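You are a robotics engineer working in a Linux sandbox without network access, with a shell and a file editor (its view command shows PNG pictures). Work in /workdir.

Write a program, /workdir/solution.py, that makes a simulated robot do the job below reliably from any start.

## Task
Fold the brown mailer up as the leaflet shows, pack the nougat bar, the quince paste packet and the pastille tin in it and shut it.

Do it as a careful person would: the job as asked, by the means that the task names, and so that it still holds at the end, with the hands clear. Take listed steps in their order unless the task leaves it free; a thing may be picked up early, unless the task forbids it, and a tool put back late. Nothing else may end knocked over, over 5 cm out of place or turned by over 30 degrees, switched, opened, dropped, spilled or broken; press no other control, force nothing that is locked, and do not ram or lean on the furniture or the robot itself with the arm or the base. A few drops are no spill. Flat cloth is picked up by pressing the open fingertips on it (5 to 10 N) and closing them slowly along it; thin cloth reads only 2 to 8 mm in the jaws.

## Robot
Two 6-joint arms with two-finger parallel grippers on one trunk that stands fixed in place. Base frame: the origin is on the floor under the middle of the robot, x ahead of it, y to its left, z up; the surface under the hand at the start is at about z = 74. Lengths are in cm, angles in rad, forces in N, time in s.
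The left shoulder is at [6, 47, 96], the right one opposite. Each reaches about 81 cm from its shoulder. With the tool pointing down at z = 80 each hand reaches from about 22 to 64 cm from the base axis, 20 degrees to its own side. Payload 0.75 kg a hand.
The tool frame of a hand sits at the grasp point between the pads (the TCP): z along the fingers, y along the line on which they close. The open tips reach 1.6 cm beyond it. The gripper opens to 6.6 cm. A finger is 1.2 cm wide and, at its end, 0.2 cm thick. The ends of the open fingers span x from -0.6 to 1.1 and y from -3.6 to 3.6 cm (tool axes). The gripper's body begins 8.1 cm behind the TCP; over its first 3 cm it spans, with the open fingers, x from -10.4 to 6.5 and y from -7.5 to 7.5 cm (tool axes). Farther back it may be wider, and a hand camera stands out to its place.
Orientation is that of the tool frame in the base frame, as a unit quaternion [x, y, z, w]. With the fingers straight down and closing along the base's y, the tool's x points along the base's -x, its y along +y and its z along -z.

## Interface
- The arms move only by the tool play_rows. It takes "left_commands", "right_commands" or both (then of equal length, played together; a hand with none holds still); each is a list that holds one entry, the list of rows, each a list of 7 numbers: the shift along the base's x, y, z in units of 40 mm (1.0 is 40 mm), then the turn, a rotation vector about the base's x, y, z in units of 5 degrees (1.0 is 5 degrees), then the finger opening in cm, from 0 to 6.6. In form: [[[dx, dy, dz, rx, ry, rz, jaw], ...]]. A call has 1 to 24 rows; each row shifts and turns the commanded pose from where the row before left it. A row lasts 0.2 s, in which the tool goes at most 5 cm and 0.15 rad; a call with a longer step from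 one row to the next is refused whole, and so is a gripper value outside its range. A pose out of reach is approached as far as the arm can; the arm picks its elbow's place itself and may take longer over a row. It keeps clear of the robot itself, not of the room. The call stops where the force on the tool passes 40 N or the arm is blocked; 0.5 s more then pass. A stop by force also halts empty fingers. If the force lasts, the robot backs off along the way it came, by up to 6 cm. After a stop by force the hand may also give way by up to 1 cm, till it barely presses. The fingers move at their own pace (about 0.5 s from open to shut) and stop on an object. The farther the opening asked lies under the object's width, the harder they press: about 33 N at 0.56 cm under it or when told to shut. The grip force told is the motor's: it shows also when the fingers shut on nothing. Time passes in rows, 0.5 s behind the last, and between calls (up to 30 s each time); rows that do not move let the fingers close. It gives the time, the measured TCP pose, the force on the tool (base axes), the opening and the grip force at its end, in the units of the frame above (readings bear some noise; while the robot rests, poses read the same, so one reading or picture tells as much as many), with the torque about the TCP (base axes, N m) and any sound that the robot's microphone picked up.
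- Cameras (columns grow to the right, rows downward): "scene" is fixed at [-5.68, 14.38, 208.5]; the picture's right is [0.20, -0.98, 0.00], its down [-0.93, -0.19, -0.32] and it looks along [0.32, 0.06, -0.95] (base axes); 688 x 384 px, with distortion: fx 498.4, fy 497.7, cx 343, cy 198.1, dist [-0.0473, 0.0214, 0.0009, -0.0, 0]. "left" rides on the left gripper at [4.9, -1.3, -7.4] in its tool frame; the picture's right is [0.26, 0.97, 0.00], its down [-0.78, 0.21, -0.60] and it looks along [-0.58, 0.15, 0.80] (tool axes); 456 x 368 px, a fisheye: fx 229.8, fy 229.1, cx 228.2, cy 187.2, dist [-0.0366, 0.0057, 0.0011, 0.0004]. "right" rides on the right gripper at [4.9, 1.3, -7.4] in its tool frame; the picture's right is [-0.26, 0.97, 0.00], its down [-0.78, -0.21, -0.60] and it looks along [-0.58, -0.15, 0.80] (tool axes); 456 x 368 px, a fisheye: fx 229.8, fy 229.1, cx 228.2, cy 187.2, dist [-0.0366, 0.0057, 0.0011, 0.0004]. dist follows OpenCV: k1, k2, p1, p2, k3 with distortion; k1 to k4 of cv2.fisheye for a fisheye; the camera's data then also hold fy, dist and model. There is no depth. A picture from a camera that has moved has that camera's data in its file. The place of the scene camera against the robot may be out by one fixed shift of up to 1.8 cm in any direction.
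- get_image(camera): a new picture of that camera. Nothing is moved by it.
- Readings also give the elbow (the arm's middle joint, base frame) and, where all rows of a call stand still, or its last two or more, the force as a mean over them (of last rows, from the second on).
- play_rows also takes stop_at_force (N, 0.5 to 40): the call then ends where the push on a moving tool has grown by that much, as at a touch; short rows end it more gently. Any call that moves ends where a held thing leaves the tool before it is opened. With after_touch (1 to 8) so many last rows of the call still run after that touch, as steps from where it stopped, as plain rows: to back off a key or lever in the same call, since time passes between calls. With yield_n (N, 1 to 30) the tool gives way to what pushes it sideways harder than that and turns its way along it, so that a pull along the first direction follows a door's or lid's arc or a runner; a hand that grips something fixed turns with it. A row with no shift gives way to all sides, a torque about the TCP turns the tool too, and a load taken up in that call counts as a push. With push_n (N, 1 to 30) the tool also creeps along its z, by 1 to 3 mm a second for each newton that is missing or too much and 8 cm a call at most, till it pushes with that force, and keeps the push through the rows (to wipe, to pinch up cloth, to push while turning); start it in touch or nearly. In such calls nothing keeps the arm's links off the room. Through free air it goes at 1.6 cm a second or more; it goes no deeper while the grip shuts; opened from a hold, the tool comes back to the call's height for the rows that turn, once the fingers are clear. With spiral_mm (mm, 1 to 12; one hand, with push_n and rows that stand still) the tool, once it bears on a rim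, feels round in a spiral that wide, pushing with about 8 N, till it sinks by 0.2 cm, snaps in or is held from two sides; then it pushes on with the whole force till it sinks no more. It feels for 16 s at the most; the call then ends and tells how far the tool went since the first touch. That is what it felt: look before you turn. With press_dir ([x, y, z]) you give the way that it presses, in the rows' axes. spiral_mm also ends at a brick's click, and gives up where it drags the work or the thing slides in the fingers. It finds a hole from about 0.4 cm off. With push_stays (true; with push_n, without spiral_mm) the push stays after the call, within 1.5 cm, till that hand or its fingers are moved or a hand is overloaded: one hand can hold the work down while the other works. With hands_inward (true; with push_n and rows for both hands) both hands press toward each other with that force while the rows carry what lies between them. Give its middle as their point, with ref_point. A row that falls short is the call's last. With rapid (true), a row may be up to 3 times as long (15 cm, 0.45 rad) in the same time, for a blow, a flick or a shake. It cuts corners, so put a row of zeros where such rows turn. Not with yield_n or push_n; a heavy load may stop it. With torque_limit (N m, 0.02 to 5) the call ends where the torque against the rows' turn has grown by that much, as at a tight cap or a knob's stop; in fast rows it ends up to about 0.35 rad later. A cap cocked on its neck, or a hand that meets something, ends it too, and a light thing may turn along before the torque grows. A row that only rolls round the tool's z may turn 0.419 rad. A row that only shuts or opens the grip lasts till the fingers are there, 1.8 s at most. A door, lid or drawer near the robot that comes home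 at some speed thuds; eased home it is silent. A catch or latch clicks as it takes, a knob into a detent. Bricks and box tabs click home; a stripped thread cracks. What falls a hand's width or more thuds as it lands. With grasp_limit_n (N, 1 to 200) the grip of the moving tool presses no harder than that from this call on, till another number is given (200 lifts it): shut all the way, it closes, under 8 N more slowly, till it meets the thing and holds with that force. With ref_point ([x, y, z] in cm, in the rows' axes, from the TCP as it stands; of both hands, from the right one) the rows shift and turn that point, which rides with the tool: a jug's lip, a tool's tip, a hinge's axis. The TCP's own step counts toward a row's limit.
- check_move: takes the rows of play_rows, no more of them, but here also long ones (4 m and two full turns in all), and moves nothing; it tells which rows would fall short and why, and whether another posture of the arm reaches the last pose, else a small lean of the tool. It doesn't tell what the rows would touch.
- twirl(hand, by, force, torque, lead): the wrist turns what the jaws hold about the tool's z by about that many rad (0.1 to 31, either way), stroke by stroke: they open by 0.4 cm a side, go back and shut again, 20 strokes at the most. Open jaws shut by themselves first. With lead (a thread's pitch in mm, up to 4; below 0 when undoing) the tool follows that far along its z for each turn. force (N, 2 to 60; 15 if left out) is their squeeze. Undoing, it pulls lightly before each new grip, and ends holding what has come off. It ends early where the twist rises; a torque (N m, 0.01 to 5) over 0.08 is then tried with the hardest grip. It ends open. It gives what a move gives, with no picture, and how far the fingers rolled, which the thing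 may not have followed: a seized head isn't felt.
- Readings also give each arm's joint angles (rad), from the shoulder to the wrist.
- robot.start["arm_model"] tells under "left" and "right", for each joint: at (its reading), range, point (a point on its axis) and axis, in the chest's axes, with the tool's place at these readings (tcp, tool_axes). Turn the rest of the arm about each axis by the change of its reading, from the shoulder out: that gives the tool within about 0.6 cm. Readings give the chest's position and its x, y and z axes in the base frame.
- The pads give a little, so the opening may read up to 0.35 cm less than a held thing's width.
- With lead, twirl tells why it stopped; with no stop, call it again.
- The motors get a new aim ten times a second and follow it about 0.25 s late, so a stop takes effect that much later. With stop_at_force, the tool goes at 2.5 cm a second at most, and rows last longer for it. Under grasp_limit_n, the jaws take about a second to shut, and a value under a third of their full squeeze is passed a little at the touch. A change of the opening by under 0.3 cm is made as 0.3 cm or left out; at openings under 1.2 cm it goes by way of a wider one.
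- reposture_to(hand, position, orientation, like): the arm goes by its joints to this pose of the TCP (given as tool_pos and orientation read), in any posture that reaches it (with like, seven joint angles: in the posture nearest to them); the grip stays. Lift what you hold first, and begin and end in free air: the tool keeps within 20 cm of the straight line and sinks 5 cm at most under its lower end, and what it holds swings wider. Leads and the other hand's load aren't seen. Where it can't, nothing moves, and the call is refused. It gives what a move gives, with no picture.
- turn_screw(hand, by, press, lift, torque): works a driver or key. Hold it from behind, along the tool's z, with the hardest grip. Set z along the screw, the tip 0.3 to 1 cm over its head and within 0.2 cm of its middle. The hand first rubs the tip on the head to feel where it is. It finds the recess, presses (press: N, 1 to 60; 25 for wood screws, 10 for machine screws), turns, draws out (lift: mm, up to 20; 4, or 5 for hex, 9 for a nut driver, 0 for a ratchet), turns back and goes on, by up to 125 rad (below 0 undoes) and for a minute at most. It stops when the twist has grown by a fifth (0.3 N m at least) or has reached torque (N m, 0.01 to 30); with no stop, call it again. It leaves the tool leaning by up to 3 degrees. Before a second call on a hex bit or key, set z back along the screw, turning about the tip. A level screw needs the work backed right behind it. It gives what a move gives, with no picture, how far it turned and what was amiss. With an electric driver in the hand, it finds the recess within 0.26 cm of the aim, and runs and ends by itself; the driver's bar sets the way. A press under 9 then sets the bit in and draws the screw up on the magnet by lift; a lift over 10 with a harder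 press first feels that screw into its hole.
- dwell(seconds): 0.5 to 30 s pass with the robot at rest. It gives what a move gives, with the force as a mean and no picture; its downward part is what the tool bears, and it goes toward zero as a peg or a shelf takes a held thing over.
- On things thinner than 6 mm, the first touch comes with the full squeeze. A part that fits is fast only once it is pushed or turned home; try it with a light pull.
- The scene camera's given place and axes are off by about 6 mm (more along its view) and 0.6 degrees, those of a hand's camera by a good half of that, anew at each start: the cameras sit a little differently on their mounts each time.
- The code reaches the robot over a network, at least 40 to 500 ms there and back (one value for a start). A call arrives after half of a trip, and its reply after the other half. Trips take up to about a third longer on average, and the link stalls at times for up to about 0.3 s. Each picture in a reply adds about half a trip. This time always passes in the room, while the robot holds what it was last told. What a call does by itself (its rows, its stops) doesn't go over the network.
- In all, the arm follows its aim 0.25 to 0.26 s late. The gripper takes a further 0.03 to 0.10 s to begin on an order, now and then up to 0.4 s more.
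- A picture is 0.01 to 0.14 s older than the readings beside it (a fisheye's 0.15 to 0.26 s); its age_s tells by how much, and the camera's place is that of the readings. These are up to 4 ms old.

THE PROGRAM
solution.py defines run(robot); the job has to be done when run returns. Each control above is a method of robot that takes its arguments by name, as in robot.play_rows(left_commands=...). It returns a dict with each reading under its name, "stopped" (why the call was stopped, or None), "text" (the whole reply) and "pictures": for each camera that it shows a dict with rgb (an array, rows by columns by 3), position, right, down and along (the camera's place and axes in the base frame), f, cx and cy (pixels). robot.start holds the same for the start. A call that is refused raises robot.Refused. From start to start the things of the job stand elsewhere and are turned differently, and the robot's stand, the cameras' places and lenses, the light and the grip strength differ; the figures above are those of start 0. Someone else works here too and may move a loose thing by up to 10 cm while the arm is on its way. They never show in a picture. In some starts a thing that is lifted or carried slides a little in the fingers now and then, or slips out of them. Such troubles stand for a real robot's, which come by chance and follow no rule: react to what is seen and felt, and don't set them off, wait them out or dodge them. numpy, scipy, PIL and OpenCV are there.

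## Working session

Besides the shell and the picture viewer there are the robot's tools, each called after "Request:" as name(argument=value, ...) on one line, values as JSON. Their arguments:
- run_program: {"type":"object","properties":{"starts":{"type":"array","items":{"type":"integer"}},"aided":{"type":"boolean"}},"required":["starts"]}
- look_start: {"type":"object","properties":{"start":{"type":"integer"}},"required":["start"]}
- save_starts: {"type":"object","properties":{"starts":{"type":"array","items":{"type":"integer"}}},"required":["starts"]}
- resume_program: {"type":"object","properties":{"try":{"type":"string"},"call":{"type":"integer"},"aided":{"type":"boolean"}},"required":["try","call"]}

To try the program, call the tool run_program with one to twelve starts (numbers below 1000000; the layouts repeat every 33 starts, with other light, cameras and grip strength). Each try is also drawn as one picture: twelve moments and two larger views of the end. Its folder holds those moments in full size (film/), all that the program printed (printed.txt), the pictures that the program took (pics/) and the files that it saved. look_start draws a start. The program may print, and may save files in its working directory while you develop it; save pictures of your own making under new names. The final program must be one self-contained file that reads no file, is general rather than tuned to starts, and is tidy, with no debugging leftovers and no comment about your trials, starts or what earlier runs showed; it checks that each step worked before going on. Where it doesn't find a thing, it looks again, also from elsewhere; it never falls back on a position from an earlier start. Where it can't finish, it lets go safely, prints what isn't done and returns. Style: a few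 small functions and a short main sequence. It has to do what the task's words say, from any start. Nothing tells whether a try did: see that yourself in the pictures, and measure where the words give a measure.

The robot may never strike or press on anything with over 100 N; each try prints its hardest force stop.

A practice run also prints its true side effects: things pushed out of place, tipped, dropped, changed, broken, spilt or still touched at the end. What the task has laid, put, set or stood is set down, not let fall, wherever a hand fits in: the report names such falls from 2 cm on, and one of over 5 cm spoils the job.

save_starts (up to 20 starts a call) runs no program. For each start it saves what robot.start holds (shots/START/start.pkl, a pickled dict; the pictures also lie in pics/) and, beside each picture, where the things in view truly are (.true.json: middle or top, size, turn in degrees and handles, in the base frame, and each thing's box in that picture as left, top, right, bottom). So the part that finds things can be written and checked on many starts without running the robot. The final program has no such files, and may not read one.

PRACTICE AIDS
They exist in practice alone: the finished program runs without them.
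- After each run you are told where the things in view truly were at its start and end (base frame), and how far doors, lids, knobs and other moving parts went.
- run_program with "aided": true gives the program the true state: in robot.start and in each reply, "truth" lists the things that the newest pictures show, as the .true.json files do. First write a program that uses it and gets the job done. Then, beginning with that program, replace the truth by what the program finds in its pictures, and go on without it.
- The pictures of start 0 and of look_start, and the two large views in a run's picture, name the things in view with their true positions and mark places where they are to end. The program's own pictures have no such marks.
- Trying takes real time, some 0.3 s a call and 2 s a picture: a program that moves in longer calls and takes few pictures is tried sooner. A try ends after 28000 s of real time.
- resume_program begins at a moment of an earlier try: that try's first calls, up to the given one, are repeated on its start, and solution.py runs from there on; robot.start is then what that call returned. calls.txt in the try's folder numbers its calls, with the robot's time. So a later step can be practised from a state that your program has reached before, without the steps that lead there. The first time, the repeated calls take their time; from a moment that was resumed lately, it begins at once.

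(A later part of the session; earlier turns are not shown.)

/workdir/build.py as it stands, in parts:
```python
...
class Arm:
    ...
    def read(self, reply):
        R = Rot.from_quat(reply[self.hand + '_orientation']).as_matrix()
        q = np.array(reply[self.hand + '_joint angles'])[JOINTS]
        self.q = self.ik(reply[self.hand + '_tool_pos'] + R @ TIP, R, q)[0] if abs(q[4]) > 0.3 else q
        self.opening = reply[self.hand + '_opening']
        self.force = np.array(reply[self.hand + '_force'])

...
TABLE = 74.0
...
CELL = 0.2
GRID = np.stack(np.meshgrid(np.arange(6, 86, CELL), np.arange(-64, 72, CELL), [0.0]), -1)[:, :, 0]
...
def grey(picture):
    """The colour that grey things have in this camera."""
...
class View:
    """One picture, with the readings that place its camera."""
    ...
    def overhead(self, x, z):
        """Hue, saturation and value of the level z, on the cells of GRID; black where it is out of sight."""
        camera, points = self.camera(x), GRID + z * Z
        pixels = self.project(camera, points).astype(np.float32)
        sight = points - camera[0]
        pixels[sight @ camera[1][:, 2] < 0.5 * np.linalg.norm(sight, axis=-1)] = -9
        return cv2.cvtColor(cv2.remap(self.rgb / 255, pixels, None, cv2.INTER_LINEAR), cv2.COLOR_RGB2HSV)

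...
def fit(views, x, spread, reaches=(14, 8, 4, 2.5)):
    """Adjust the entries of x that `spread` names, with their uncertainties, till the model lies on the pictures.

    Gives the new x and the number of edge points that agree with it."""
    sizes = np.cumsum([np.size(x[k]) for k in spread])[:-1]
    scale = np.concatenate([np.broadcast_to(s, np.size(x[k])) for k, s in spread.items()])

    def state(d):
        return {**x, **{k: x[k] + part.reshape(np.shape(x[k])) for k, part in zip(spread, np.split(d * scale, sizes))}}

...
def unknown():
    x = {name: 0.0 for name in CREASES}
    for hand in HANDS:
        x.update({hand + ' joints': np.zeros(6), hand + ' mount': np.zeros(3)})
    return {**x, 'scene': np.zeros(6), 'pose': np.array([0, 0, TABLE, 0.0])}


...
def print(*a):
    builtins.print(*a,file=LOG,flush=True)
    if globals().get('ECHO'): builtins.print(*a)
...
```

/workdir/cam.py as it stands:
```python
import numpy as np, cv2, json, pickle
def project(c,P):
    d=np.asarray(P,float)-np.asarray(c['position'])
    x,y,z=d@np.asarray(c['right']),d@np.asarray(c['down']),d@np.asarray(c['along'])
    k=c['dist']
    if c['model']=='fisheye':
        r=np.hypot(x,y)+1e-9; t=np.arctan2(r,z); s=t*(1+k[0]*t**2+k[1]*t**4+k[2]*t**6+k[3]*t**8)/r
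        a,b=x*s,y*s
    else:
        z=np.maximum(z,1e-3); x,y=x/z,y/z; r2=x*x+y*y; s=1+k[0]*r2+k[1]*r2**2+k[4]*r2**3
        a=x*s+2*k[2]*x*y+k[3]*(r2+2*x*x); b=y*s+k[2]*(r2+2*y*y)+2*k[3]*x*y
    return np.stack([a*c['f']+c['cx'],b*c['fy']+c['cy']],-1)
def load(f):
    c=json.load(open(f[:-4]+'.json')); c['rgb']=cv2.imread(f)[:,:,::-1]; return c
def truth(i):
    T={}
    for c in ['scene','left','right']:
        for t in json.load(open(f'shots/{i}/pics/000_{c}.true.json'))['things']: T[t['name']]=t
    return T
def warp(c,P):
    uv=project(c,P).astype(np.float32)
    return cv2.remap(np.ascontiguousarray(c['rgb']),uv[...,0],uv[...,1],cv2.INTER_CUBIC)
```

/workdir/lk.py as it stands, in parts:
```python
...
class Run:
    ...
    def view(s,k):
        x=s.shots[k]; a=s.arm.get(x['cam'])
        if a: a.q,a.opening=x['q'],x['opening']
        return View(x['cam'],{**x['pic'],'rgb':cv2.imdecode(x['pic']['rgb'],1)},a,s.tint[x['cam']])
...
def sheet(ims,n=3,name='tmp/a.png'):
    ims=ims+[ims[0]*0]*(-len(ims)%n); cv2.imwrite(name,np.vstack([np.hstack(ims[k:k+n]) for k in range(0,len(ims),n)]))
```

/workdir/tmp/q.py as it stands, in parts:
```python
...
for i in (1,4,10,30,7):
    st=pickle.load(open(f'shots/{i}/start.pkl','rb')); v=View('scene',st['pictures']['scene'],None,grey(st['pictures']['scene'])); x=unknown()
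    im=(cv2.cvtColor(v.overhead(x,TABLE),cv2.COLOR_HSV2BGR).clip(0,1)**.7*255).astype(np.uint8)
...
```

View /workdir/tmp/a.png

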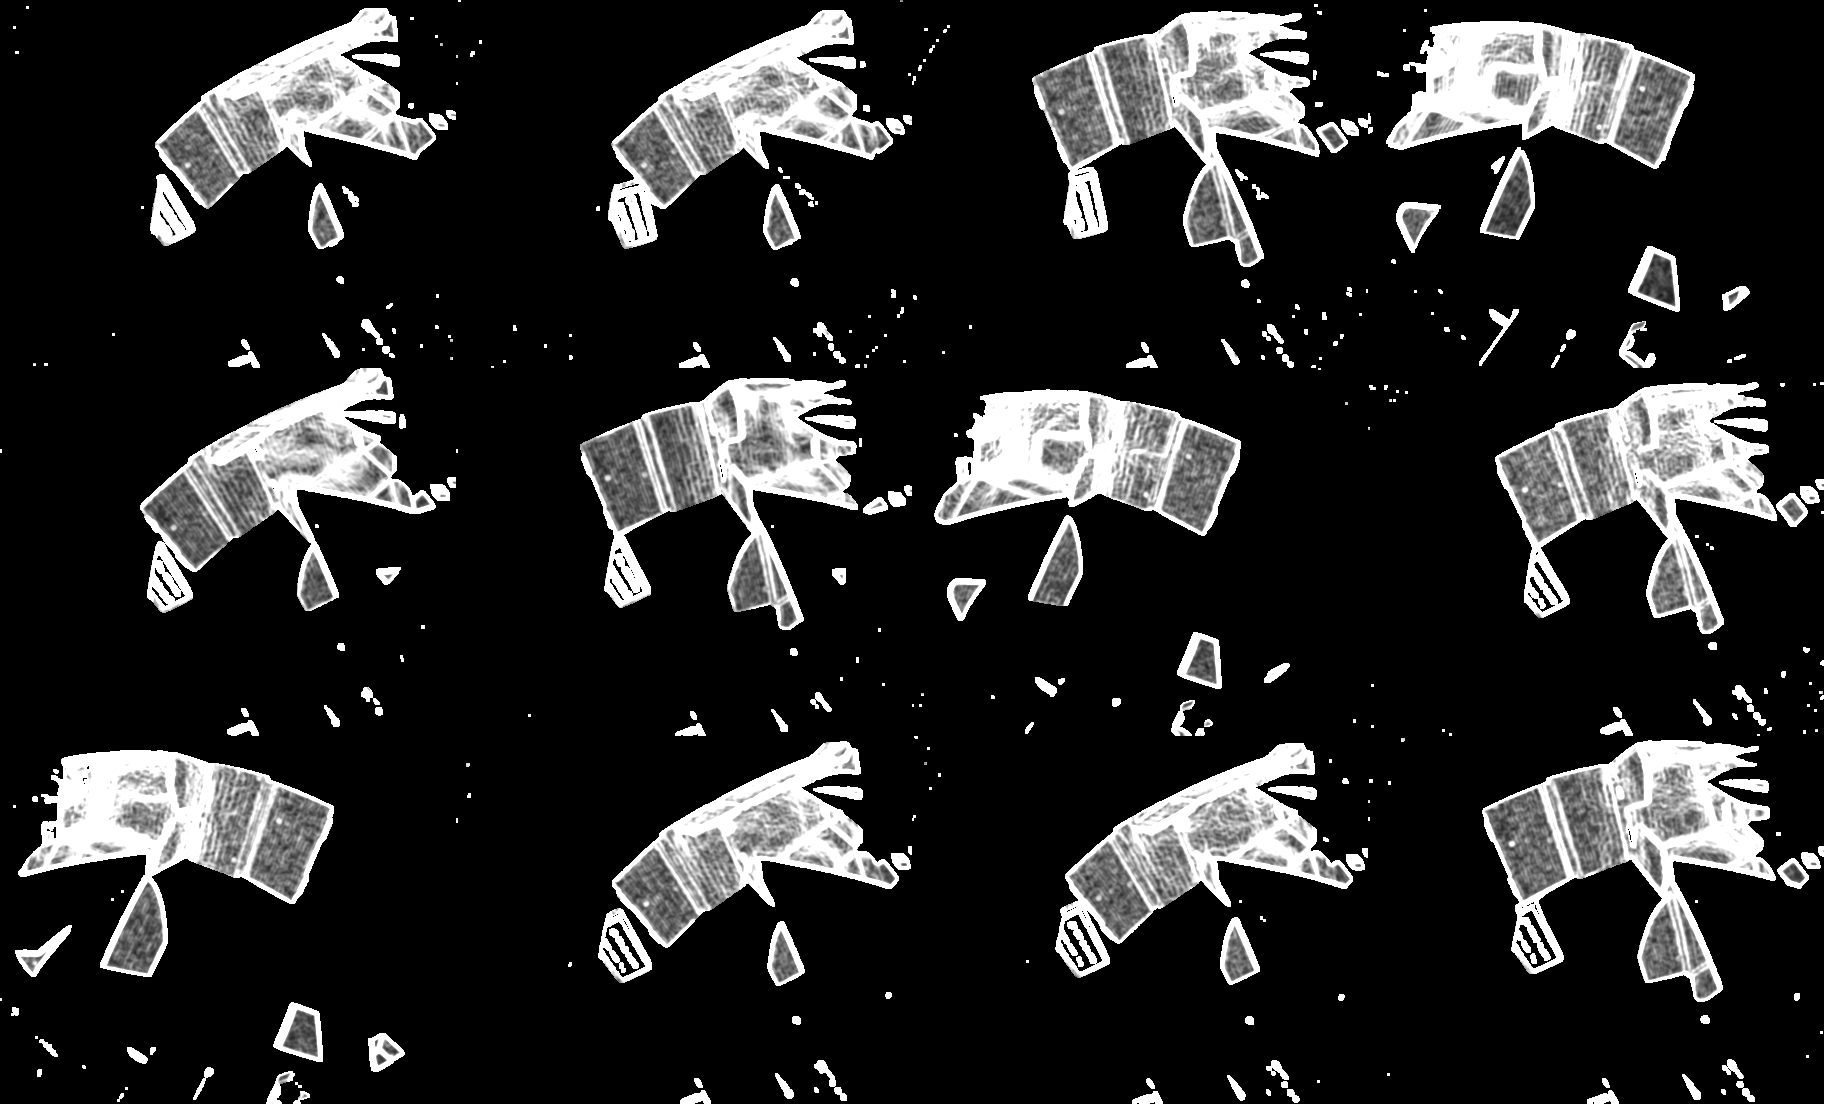

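```bash
cd /workdir; python - <<'E'
exec(open('lk.py').read())
from cam import truth
ims=[]
for i in (1,4,10,30,6,16):
    st=pickle.load(open(f'shots/{i}/start.pkl','rb')); T=truth(i); x=unknown()
    v=View('scene',st['pictures']['scene'],None,grey(st['pictures']['scene']))
    im=(255*np.clip(cv2.cvtColor(v.overhead(x,TABLE),cv2.COLOR_HSV2BGR),0,1)**.7).astype(np.uint8)
    im=np.ascontiguousarray(im.transpose(1,0,2)[::-1,::-1])
    P=lambda p:(int((72-p[1])/CELL),int((86-p[0])/CELL))
    for a in range(10,90,10): cv2.line(im,P((a,72)),P((a,-64)),(0,200,0),1); cv2.putText(im,str(a),P((a,71)),0,.4,(0,0,255),1)
    for a in range(-60,80,20): cv2.line(im,P((6,a)),P((86,a)),(0,200,0),1); cv2.putText(im,str(a),P((7,a)),0,.4,(0,0,255),1)
    ims.append(im); print(i,{k:(t.get('centre',t.get('top'))[:2],t['yaw'],t.get('size')) for k,t in T.items() if 'yaw' in t and 'moves' not in t and ('centre' in t or 'top' in t)}, st['left_tool_pos'],st['right_tool_pos'])
sheet(ims,2)
E
```

```text
1 {'brown mailer': ([29.4, -6.3], -148.0, [18.6, 11.3, 0.3]), 'nougat bar': ([44.1, 13.2], -145.0, [11.0, 3.6, 1.6]), 'brown mailer inside': ([29.6, -6.6], -148.0, [14.2, 8.6]), 'quince paste packet': ([31.8, -39.4], -62.0, [8.5, 4.5, 1.6]), 'pastille tin': ([55.1, -9.8], -98.0, [7.2, 4.8, 1.6])} [34.4, 8.29, 104.15] [35.23, -22.57, 102.82]
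4 {'brown mailer': ([31.5, -9.8], -142.0, [18.6, 11.3, 0.3]), 'nougat bar': ([50.2, 17.8], -140.0, [11.0, 3.6, 1.6]), 'brown mailer inside': ([31.7, -10.1], -142.0, [14.2, 8.6]), 'quince paste packet': ([30.5, -42.0], -97.0, [8.5, 4.5, 1.6]), 'pastille tin': ([63.2, 7.7], -126.0, [7.2, 4.8, 1.6])} [34.72, 6.68, 98.51] [35.54, -28.23, 107.54]
10 {'brown mailer': ([30.1, -4.1], -130.0, [18.6, 11.3, 0.3]), 'nougat bar': ([61.1, -6.2], 155.0, [11.0, 3.6, 1.6]), 'brown mailer inside': ([30.4, -4.3], -130.0, [14.2, 8.6]), 'quince paste packet': ([25.0, -41.6], 110.0, [8.5, 4.5, 1.6]), 'pastille tin': ([56.1, 4.8], 66.0, [7.2, 4.8, 1.6])} [35.27, 3.08, 99.79] [39.52, -34.33, 100.6]
30 {'brown mailer': ([31.2, -11.0], -159.0, [18.6, 11.3, 0.3]), 'nougat bar': ([62.9, 7.6], 20.0, [11.0, 3.6, 1.6]), 'brown mailer inside': ([31.3, -11.3], -159.0, [14.2, 8.6]), 'quince paste packet': ([24.8, -42.6], -121.0, [8.5, 4.5, 1.6]), 'pastille tin': ([58.4, -13.0], 37.0, [7.2, 4.8, 1.6])} [35.31, 2.81, 98.32] [32.86, -25.94, 105.87]
6 {'brown mailer': ([34.0, 12.4], -94.0, [18.6, 11.3, 0.3]), 'nougat bar': ([26.1, 46.5], 12.0, [11.0, 3.6, 1.6]), 'brown mailer inside': ([34.4, 12.4], -94.0, [14.2, 8.6]), 'quince paste packet': ([24.4, -17.4], -137.0, [8.5, 4.5, 1.6]), 'pastille tin': ([40.6, 44.3], 46.0, [7.2, 4.8, 1.6])} [32.87, 47.43, 99.33] [28.89, 1.77, 94.42]
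16 {'brown mailer': ([26.8, 9.8], -114.0, [18.6, 11.3, 0.3]), 'nougat bar': ([38.2, 50.1], -70.0, [11.0, 3.6, 1.6]), 'brown mailer inside': ([27.2, 9.6], -114.0, [14.2, 8.6]), 'quince paste packet': ([44.3, -15.2], 159.0, [8.5, 4.5, 1.6]), 'pastille tin': ([40.8, 35.6], 130.0, [7.2, 4.8, 1.6])} [37.3, 36.96, 98.25] [28.91, -0.83, 94.46]
```

View /workdir/tmp/a.png

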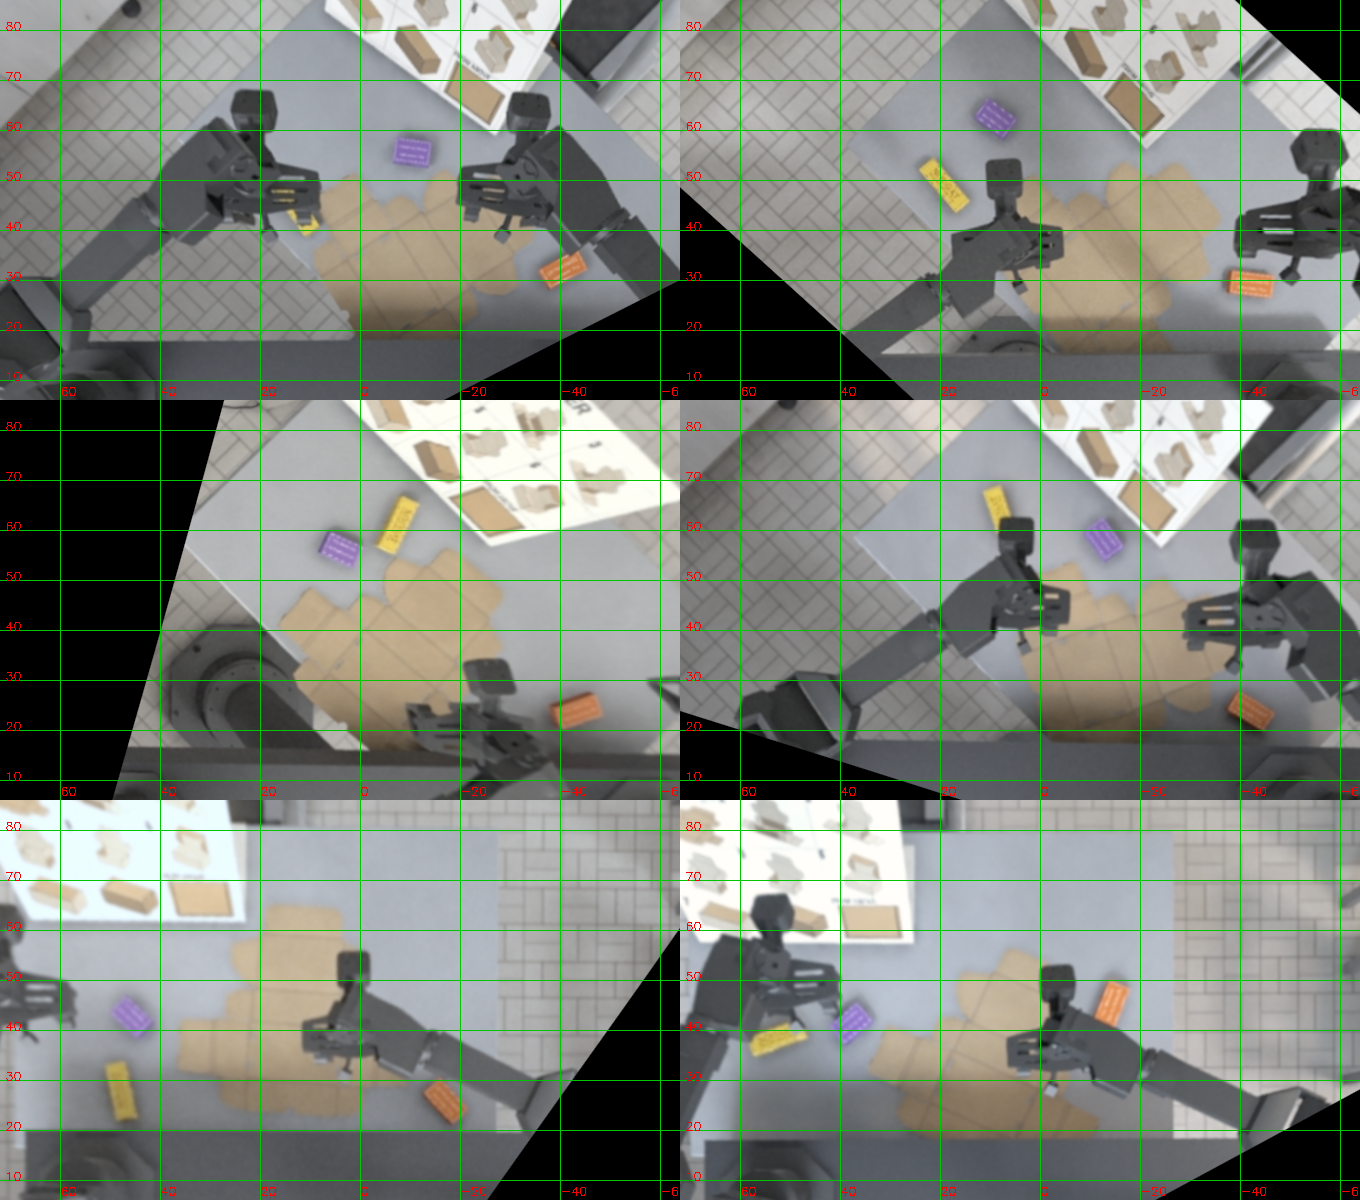

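```bash
cd /workdir; for s in 17 22 25; do awk '/crease the front/{p=1} /== back/{p=0} p' runs/042_start$s/log.txt | grep -v look | cut -c1-200 | grep -B3 -A3 STOP | head -9; echo; done; grep -h "top 1[246]" runs/04[12]*/log.txt | cut -c1-100 | sort -k5,5n | awk 'NR%3==0'
```

```text
-- crease the front wall 0 188
   shut jaw 6.3 out -0.19 z 0.16 F [ 6. -7. 13.] box[-0.8  0.1 -0.4] 
   top 12 26 jaw 6.14 out -2.15 z 4.43 F [ 14. -11.  29.] box[-0.8  0.2 -1.4] F=42
  STOP stopped in row 3 (right hand): the force on the tool passed its limit at 40 N (the reading
fault r box[-0.2  1.1  2.6]t12 F=12 Lfe=10 Lo=12 Lbe=11
out r  Lfe=-0 Lo=0 Lbe=-0
crease the front wall: a move was stopped: stopped in row 3 (right hand): the force on the tool passed its limit at 40 N (the readings are from after the stop); the commanded pose is now the measured 

-- crease the front wall 0 193
   shut jaw 6.3 out 0.00 z 0.23 F [-2. -5. 13.]  
   top 12 26 jaw 6.13 out -2.06 z 4.54 F [ 14. -14.  32.]  F=42
  STOP stopped in row 3 (right hand): the force on the tool passed its limit at 40 N (the reading
fault r box[0.3 1.3 3.2]t9 F=15 Lo=9 Lfe=8 Lbe=9
  LOST [-3.92  6.21 -0.    6.6 ]
out r e [ 0.  -0.   0.4] t2 Ro=3 Lo=1 Lfe=1 Lbe=1

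-- crease the front wall 0 214
   shut jaw 6.32 out -0.27 z 0.14 F [-6. -0. 11.]  
   top 12 26 jaw 6.08 out -2.01 z 4.39 F [ 14. -16.  33.] box[-0.   0.2 -2. ] F=41
  STOP stopped in row 3 (right hand): the force on the tool passed its limit at 40 N (the reading
fault r box[0.4 1.  2. ]t12 F=13 Lo=12 Lbe=11 Lfe=10
out r e [-0.1  0.1  0.4]  Lo=0 Lbe=1 Lfe=1
crease the front wall: a move was stopped: stopped in row 3 (right hand): the force on the tool passed its limit at 40 N (the readings are from after the stop); the commanded pose is now the measured 

   top 12 26 jaw 3.83 out -3.41 z 2.71 F [ 6. -7. 20.] box[-0.9  0.1 -1.8] 
   top 12 26 jaw 3.99 out -3.26 z 3.15 F [ 3. -5. 19.] box[-0.6  0.3 -1.5] 
   top 14 26 jaw 5.71 out -2.11 z 4.18 F [ 14. -13.  30.]  F=61
   top 12 26 jaw 5.95 out -2.10 z 4.39 F [ 14. -15.  30.] box[-1.1  0.1 -1. ] F=41
   top 12 26 jaw 5.99 out -2.04 z 4.03 F [ 14. -13.  30.] box[-1.1 -0.1 -1.2] F=41
   top 12 26 jaw 6.01 out -2.20 z 4.43 F [ 13. -13.  29.] box[-0.4  0.1 -2.3] F=41
   top 14 26 jaw 6.05 out -1.91 z 4.25 F [ 15. -14.  31.]  F=42
   top 12 26 jaw 6.08 out -2.01 z 4.39 F [ 14. -16.  33.] box[-0.   0.2 -2. ] F=41
   top 12 23 jaw 6.09 out -1.95 z 4.41 F [ 10. -10.  28.] t5 B=3 F=50 Lo=0
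   top 12 26 jaw 6.13 out -2.06 z 4.54 F [ 14. -14.  32.]  F=42
```

```bash
cd /workdir; python - <<'E'
exec(open('lk.py').read())
def leaflet(view,x):
    _,s,v=np.moveaxis(view.overhead(x,TABLE),-1,0)
    table=np.median(v[(s<0.15)&(v>0.3)&(GRID[...,0]>25)&(GRID[...,0]<55)&(abs(GRID[...,1]+5)<20)])
    white=cv2.morphologyEx(np.uint8((v>min(1.4*table,0.85))&(s<0.2)&(GRID[...,0]>50)),cv2.MORPH_CLOSE,np.ones((9,9)))
    n,lab,stats,mid=cv2.connectedComponentsWithStats(white); k=1+stats[1:,4].argmax()
    a=np.sort(stats[1:,4])[::-1]*CELL**2
    return GRID[0,0,:2]+CELL*mid[k],a[:2],round(float(table),2)
def leaf2(view,x):
    _,s,v=np.moveaxis(view.overhead(x,TABLE),-1,0)
    white=cv2.blur(v*(s<0.2)*(GRID[...,0]>50),(1,1)); white=cv2.blur(cv2.dilate(cv2.erode(white,np.ones((3,3))),np.ones((25,25))),(81,81))
    return GRID[0,0,:2]+CELL*np.array(cv2.minMaxLoc(white)[3])
for i in range(33):
    st=pickle.load(open(f'shots/{i}/start.pkl','rb')); v=View('scene',st['pictures']['scene'],None,grey(st['pictures']['scene']))
    print(i,*leaflet(v,unknown()),leaf2(v,unknown()))
for name in sorted(p.split('/')[1] for p in glob.glob(f'runs/04[12]_*/views.pkl')):
    r=Run(name); v=r.view(6); print(name,v.name,*leaflet(v,unknown()),leaf2(v,unknown()))
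E
```

```text
0 [85.7 28.2] [0.1 0. ] 0.55 [80.4 33.8]
1 [ 77.7 -21.2] [423.4] 0.55 [85.8 -4.2]
2 [73.7 37.8] [378.5  18.2] 0.55 [75.2 29.2]
3 [72.5 45.8] [701.6   5.5] 0.49 [71.6 32.8]
4 [ 76.6 -25.2] [425.2 214.8] 0.52 [ 66.  -50.8]
5 [72.9 49.2] [701.8] 0.47 [68.8 48. ]
6 [75.1 47.5] [877.5] 0.66 [85.8 41. ]
7 [74.8 38. ] [834.6   0.1] 0.55 [76.6 20.4]
8 [74.  33.7] [878.4   0. ] 0.59 [72.2 50.2]
9 [75.7 22.5] [815.8  33.2] 0.64 [85.8 23.2]
10 [ 74.  -34.4] [849.4] 0.61 [ 85.8 -24.8]
11 [72.1 27.1] [1069.] 0.54 [85.8 -3.6]
12 [73.7 45.5] [763.1] 0.52 [71.8 30.4]
13 [74.4 45.9] [670.] 0.65 [85.8 31.2]
14 [73.1 35.4] [957.6   0.1] 0.56 [72.6 54. ]
15 [ 76.2 -34.4] [216.8  30.4] 0.55 [ 76.8 -36.4]
16 [73.1 47.7] [826.9   3.6] 0.67 [80.2 35. ]
17 [73.3 38.5] [493.3   1.2] 0.56 [85.8 28. ]
18 [73.1 44.9] [702.4   1.8] 0.63 [71.4 48.4]
19 [70.5 45.9] [323.4  88.2] 0.59 [70.  53.8]
20 [73.8 45.8] [689.3] 0.5 [72.2 31.8]
21 [72.4 51.9] [468.2   3.1] 0.56 [71.2 61.6]
22 [ 70.5 -46. ] [842.2   3. ] 0.47 [ 69. -64.]
23 [72.9 47.3] [648.2  20.2] 0.63 [73.8 34.8]
24 [73.9 48.3] [663.7] 0.53 [75.8 34.2]
25 [70.6 48.7] [692.4   1. ] 0.54 [62.2 60. ]
26 [73.3 43.7] [856.5] 0.55 [72.8 27.2]
27 [75.4 30.6] [94.8 51.8] 0.55 [74.4 34.2]
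28 [73.7 26.9] [955.8   0.2] 0.52 [85.8 -2. ]
29 [70.4 52.3] [1001.5   35.4] 0.81 [70.6 51. ]
30 [ 76.5 -23.9] [515.6  50. ] 0.57 [ 85.8 -37.6]
31 [73.6 44.7] [809.2   6.4] 0.7 [73.8 32.2]
32 [72.2 22.7] [244.4  10.8] 0.57 [85.4 12.4]
041_start0 scene [71.5 71.6] [2.3 0.2] 0.53 [70. 69.]
041_start11 scene [72.1 27.4] [1126.4    0.5] 0.5 [70.6 16.4]
041_start12 scene [73.2 46.1] [831.9] 0.5 [85.6 71.8]
041_start13 scene [74.2 47.3] [684.2   0.6] 0.64 [80.4 71.8]
041_start14 scene [72.8 35.3] [1110.2    0.2] 0.52 [72.8 54. ]
041_start15 scene [ 76.7 -34.3] [104.4   6.6] 0.56 [ 76.8 -36.4]
041_start2 scene [74.3 48.4] [572.6   1.2] 0.54 [73. 47.]
041_start3 scene [70.9 49.5] [816.9] 0.51 [68.  68.8]
041_start5 scene [72.9 49.5] [678.6] 0.5 [73.6 55.2]
041_start6 scene [75.1 48.7] [874.9] 0.63 [85.8 36.2]
041_start8 scene [73.8 34.4] [881.3] 0.57 [72.2 50.4]
041_start9 scene [76.1 23.3] [765.9  30.3] 0.62 [85.6 25.2]
042_start16 scene [72.3 49.7] [982.9] 0.6 [80.4 46. ]
042_start17 scene [73.6 47. ] [751.5] 0.55 [85.  71.8]
042_start18 scene [72.5 47.6] [770.7   0.9] 0.61 [74.6 68.6]
042_start19 scene [73.8 35.9] [915.9   0.2] 0.54 [71.2 53.4]
042_start20 scene [72.6 46.9] [786.5] 0.52 [74.6 70.8]
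042_start21 scene [73.5 50.7] [644.7] 0.54 [73.2 51.4]
042_start22 scene [ 70.4 -44.1] [1060.6] 0.45 [ 69. -64.]
042_start23 scene [72.4 49.5] [704.3   1.6] 0.62 [70.8 58.6]
042_start24 scene [73.6 49.1] [734.8] 0.5 [75.6 57.6]
042_start25 scene [71.7 49.6] [865.6] 0.51 [67.  70.8]
042_start27 scene [74.1 59.4] [52.9 42.6] 0.55 [74.  51.8]
042_start28 scene [73.2 28.3] [1006.1] 0.5 [76.2 18.6]
```

```bash
cd /workdir; python - <<'E'
exec(open('lk.py').read())
from cam import truth
def leaflet(views,x):
    brown=0
    for view in views:
        h,s,v=np.moveaxis(view.overhead(x,TABLE),-1,0)
        brown|=(v>0.22)&(abs(h-34)<8)&(abs(s-0.36)<0.15)
    far=(GRID[...,0]>56)&(np.linalg.norm(GRID[...,:2]-x['pose'][:2],axis=-1)>32)
    P=GRID[cv2.morphologyEx(np.uint8(brown&far),cv2.MORPH_OPEN,np.ones((5,5)))>0]
    return len(P)*CELL**2, np.percentile(P[:,1],[10,50,90]) if len(P) else None
out=[]
for i in range(33):
    st=pickle.load(open(f'shots/{i}/start.pkl','rb')); v=View('scene',st['pictures']['scene'],None,grey(st['pictures']['scene'])); m=truth(i)['brown mailer']
    a,p=leaflet([v],{**unknown(),'pose':np.array([*m['centre'][:2],74,0])}); out.append(f'{i}: {a:.0f} {p}')
print(' | '.join(out))
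for name in sorted(p.split('/')[1] for p in glob.glob(f'runs/04[12]_*/views.pkl')):
    r=Run(name); x=r.shots[7]['x']; print(name,*[f'{a:.0f} {p}' for a,p in (leaflet([r.view(k) for k in ks],x) for ks in ([6],[0,1],[2,3],range(7)))])
E
```

```text
0: 162 [30.6 45.4 67.2] | 1: 132 [-26.2 -19.4  -8. ] | 2: 185 [27.8 41.4 63. ] | 3: 206 [30.2 45.4 68.8] | 4: 128 [-23.2 -15.2  -6.4] | 5: 196 [32.  49.4 66.8] | 6: 146 [28.4 42.4 64.8] | 7: 223 [22.8 38.6 54.8] | 8: 230 [19.8 34.8 52. ] | 9: 347 [10.2 26.  45. ] | 10: 176 [-35.2 -22.4  -8. ] | 11: 247 [20.2 37.6 50.4] | 12: 169 [29.4 45.  64.2] | 13: 186 [27.6 44.2 65.6] | 14: 255 [24.2 41.  53.2] | 15: 195 [30.  44.9 64.6] | 16: 128 [30.6 44.6 69.2] | 17: 192 [29.  45.2 64.6] | 18: 172 [31.8 47.8 67.8] | 19: 244 [21.8 37.2 54.2] | 20: 165 [28.6 41.6 66.8] | 21: 170 [31.8 41.  67. ] | 22: 166 [26.6 36.8 61.2] | 23: 212 [30.4 46.6 68.8] | 24: 171 [30.  46.  68.2] | 25: 183 [31.4 49.  68.6] | 26: 165 [28.4 47.4 64. ] | 27: 160 [32.4 47.8 69. ] | 28: 168 [16.6 39.4 52.8] | 29: 160 [32.8 45.  65. ] | 30: 119 [-24.6 -18.2  -9. ] | 31: 197 [29.4 47.2 66.8] | 32: 211 [28.2 43.6 55.2]
041_start0 180 [30.4 46.4 66.8] 263 [32.  47.  58.4] 406 [42.8 58.6 69. ] 754 [33.8 52.8 67.4]
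041_start11 238 [19.8 37.2 52.2] 280 [30.8 38.8 59.6] 397 [31.2 56.4 68.8] 831 [27.4 46.8 66.8]
041_start12 176 [30.6 47.  65. ] 93 [31.  35.4 49.4] 122 [31. 56. 69.] 555 [33.4 54.8 67.6]
041_start13 191 [28.6 45.6 66.6] 338 [30.4 40.4 61.4] 394 [35.2 54.8 68. ] 782 [31.4 49.  66.2]
041_start14 256 [22.6 40.2 52.8] 294 [29.6 38.  61. ] 89 [26.6 60.4 70.2] 782 [29. 47. 65.]
041_start15 191 [32.2 46.8 66.8] 90 [33.2 38.4 53.2] 248 [44.8 59.6 69.8] 535 [35.2 55.6 68.8]
041_start2 207 [27.6 42.6 62.2] 269 [29.8 35.4 42.6] 438 [29.8 54.6 67.8] 860 [30.8 46.8 65.6]
041_start3 223 [31.2 47.6 68.8] 322 [33.4 53.  65.2] 407 [43.2 59.4 69.6] 798 [34.6 54.4 68.2]
041_start5 206 [32.  48.6 66.6] 226 [48.6 58.2 67.2] 349 [44.8 60.  69.6] 612 [36.  56.8 68.4]
041_start6 150 [28.2 42.6 65.8] 320 [29.  35.6 56.4] 351 [33.6 51.  63.6] 801 [30.6 46.8 64.8]
041_start8 229 [20.8 35.8 53.6] 228 [30.6 36.2 52.6] 349 [39.6 57.6 69.4] 820 [28.6 49.8 67. ]
041_start9 319 [14.  28.8 47. ] 294 [29.8 48.6 59.2] 433 [30.  55.8 68.4] 826 [19.2 46.  66.2]
042_start16 143 [28.8 44.6 67.4] 152 [28.8 32.6 38. ] 500 [-40.4  51.4  68. ] 901 [-41.6  44.6  66.2]
042_start17 217 [29.4 47.  64.8] 273 [31.2 50.2 59.6] 428 [40.8 58.  69. ] 791 [32.6 53.2 67.6]
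042_start18 173 [31.8 47.3 68.2] 159 [30.2 34.4 48.4] 412 [27.  55.8 69. ] 716 [29.2 50.6 67.4]
042_start19 266 [23.  40.  54.2] 167 [36.2 50.4 59.8] 406 [42.4 59.2 69.6] 750 [29.2 53.  68.2]
042_start20 200 [30.8 46.6 67. ] 309 [33.2 54.2 67. ] 334 [43.  59.4 69.6] 646 [34.  54.6 68.6]
042_start21 185 [32.4 45.8 66.4] 242 [35.4 57.4 66.8] 246 [43.8 59.2 69.6] 559 [34.8 55.8 68.6]
042_start22 168 [28.2 37.4 62.2] 302 [28.  33.8 40.6] 453 [27.6 52.4 66.8] 856 [29.2 45.6 64.8]
042_start23 203 [31.  46.  68.4] 342 [32.4 53.4 66. ] 385 [42.2 58.2 69.2] 749 [33.8 53.8 67.4]
042_start24 169 [29.8 45.8 68. ] 344 [30.8 48.4 60.6] 276 [42.6 59.4 69.6] 790 [32.6 51.2 67. ]
042_start25 193 [32.  48.  68.8] 195 [33.2 38.6 54.2] 234 [30.8 57.4 69.4] 757 [34.8 53.  67.8]
042_start27 173 [30.9 47.2 68. ] 137 [31.4 35.4 41.4] 405 [41.8 58.2 69. ] 730 [34.2 53.4 67.6]
042_start28 175 [19.4 40.4 54.4] 210 [32.4 37.6 53.2] 394 [40.6 58.6 69.4] 812 [30.2 48.2 67.4]
```

```bash
cd /workdir; for s in 17 18 19 20 21 22 23 24 25 27 28; do echo "$s dwell: $(awk '/dwell/{printf "%.0f ", $2-p} {p=$2}' runs/042_start$s/calls.txt) | $(grep -E '^(rolled|pressed)|click' runs/042_start$s/log.txt | head -12 | sed -E 's/^rolled [0-9.]+ z[0-9.]+ (.).*[LR]t=([0-9]+).*/\1\2/; s/^pressed.*[LR]t=([0-9]+).*/p\1/; s/^pressed.*/-/; s/.*click.*/C/' | tr '\n' ' ')"; done; python - <<'E'
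import pickle,numpy as np
A=[a for k in (0,1) for a in pickle.load(open(f'tmp/ev{k}.pkl','rb'))]
print(sorted((a['sup'],a['run'][2:],a['i'],a['cams']) for a in A if len(a['cams'])>1)[:16])
E
grep -n "table" sim.py | head; cat l.sh; sed -n 1,40p loc.py
```

```text
17 dwell: 15 13 1 1 13 6 13  | r78 C p94 l98 C p94 p94 
18 dwell: 15 13 1 1 1 13 6 13  | r78 C p92 l98 p44 l72 C p94 p94 
19 dwell: 15 13 1 1 13 6 13  | r78 C p94 l98 C p94 p94 
20 dwell: 15 13 7 7 7 13 6 13  | r78 C p92 l98 p44 l72 C p94 p94 
21 dwell: 15 13 1 1 1  | r75 p45 r59 C p85 l98 C p94 
22 dwell: 15 13 7 7 13 6 13  | r78 C p94 l98 C p95 p94 
23 dwell: 15 13 7 7 13 6 13  | r79 C p89 l98 C p94 p94 
24 dwell: 15 13 1 1 1 13 6 13  | r78 C p94 l98 p44 l71 C p94 p95 
25 dwell: 15 13 7 7 7 7 7 7 7 7 7 7  | r78 C p94 l98 p94 l93 p94 l93 p94 C l93 p94 
27 dwell: 15 13 2 2 13 6 13  | r77 C p94 l98 C p94 p94 
28 dwell: 15 13 7 7 13 6 13  | r77 C p94 l98 C p94 p94 
[(0, '1_start14', 11, 'slr'), (33, '1_start2', 15, 'slr'), (172, '1_start12', 13, 'slr'), (241, '1_start5', 17, 'sr'), (267, '1_start14', 7, 'sr'), (269, '1_start5', 16, 'slr'), (282, '1_start9', 14, 'slr'), (285, '1_start5', 15, 'slr'), (289, '2_start21', 6, 'sr'), (291, '2_start27', 6, 'sr'), (293, '2_start22', 5, 'sr'), (313, '2_start23', 7, 'sr'), (315, '1_start14', 5, 'sr'), (315, '2_start27', 9, 'sr'), (326, '2_start24', 6, 'sr'), (327, '1_start2', 11, 'sr')]
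45:    <geom name="table" type="plane" size="2 2 .1" pos="0 0 .74" rgba=".58 .58 .6 1" contype="1" conaffinity="1"/><geom name="platform" type="box" size=".2 .6 .03" pos="-.04 0 .803" rgba=".18 .18 .19 1" contype="0" conaffinity="0"/>{B}</worldbody><equality>{EQ}</equality><actuator>{ACT}</actuator></mujoco>'''
121:        x,a,b=min((mujoco.mj_geomDistance(m,s.d,a,b,.02,None),a,b) for h in HANDS for a in P(h)[:4] for b in (m.geom('table').id,m.geom('quince paste packet').id))
#!/bin/bash
python loc.py "$@" | cut -c1-150 | grep -v "^drag\|look\|^down\|^in " | awk '/!!/{k=$4" "$5" "$6" "$7" "$8; if(s[k]++)next}1' | head -${N:-45}
"""python loc.py START [x,y,yaw|-] [par=val ...] [at=STEP to=STEP]: build and run on my stand-in"""
import sim,sys,time,os,traceback,pickle
PARTS=open('parts').read().split(); src='\n\n'.join(open(p).read() for p in PARTS); open('build.py','w').write(src)
def val(v):
    try: return eval(v,{},{})
    except Exception: return v
a=sys.argv[1:]; pose=eval(a[1]) if len(a)>1 and a[1]!='-' else None; par={k:val(v) for k,v in(x.split('=') for x in a[2:])}
r=sim.Robot(int(a[0]),par,pose); r.key=f"/workdir/tmp/ck_{par.get('ck',a[0])}_"; os.chdir('tmp'); G={'ECHO':par.get('echo',1),'PAR':par,'LAST':par.get('to')}; t=time.time()
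if 'at' in par: G['RESUME']=par['at'],r.load(par['at'])
try: exec(compile(src,'/workdir/build.py','exec'),G); G['run'](r)
except Exception: traceback.print_exc()
print('real',round(time.time()-t),'calls',r.n,'hardest',round(r.hard))
if r.film: r.film=r.film[par.get('f0',0):][:30]; r.save(par.get('out','a')+'.png',6)
```

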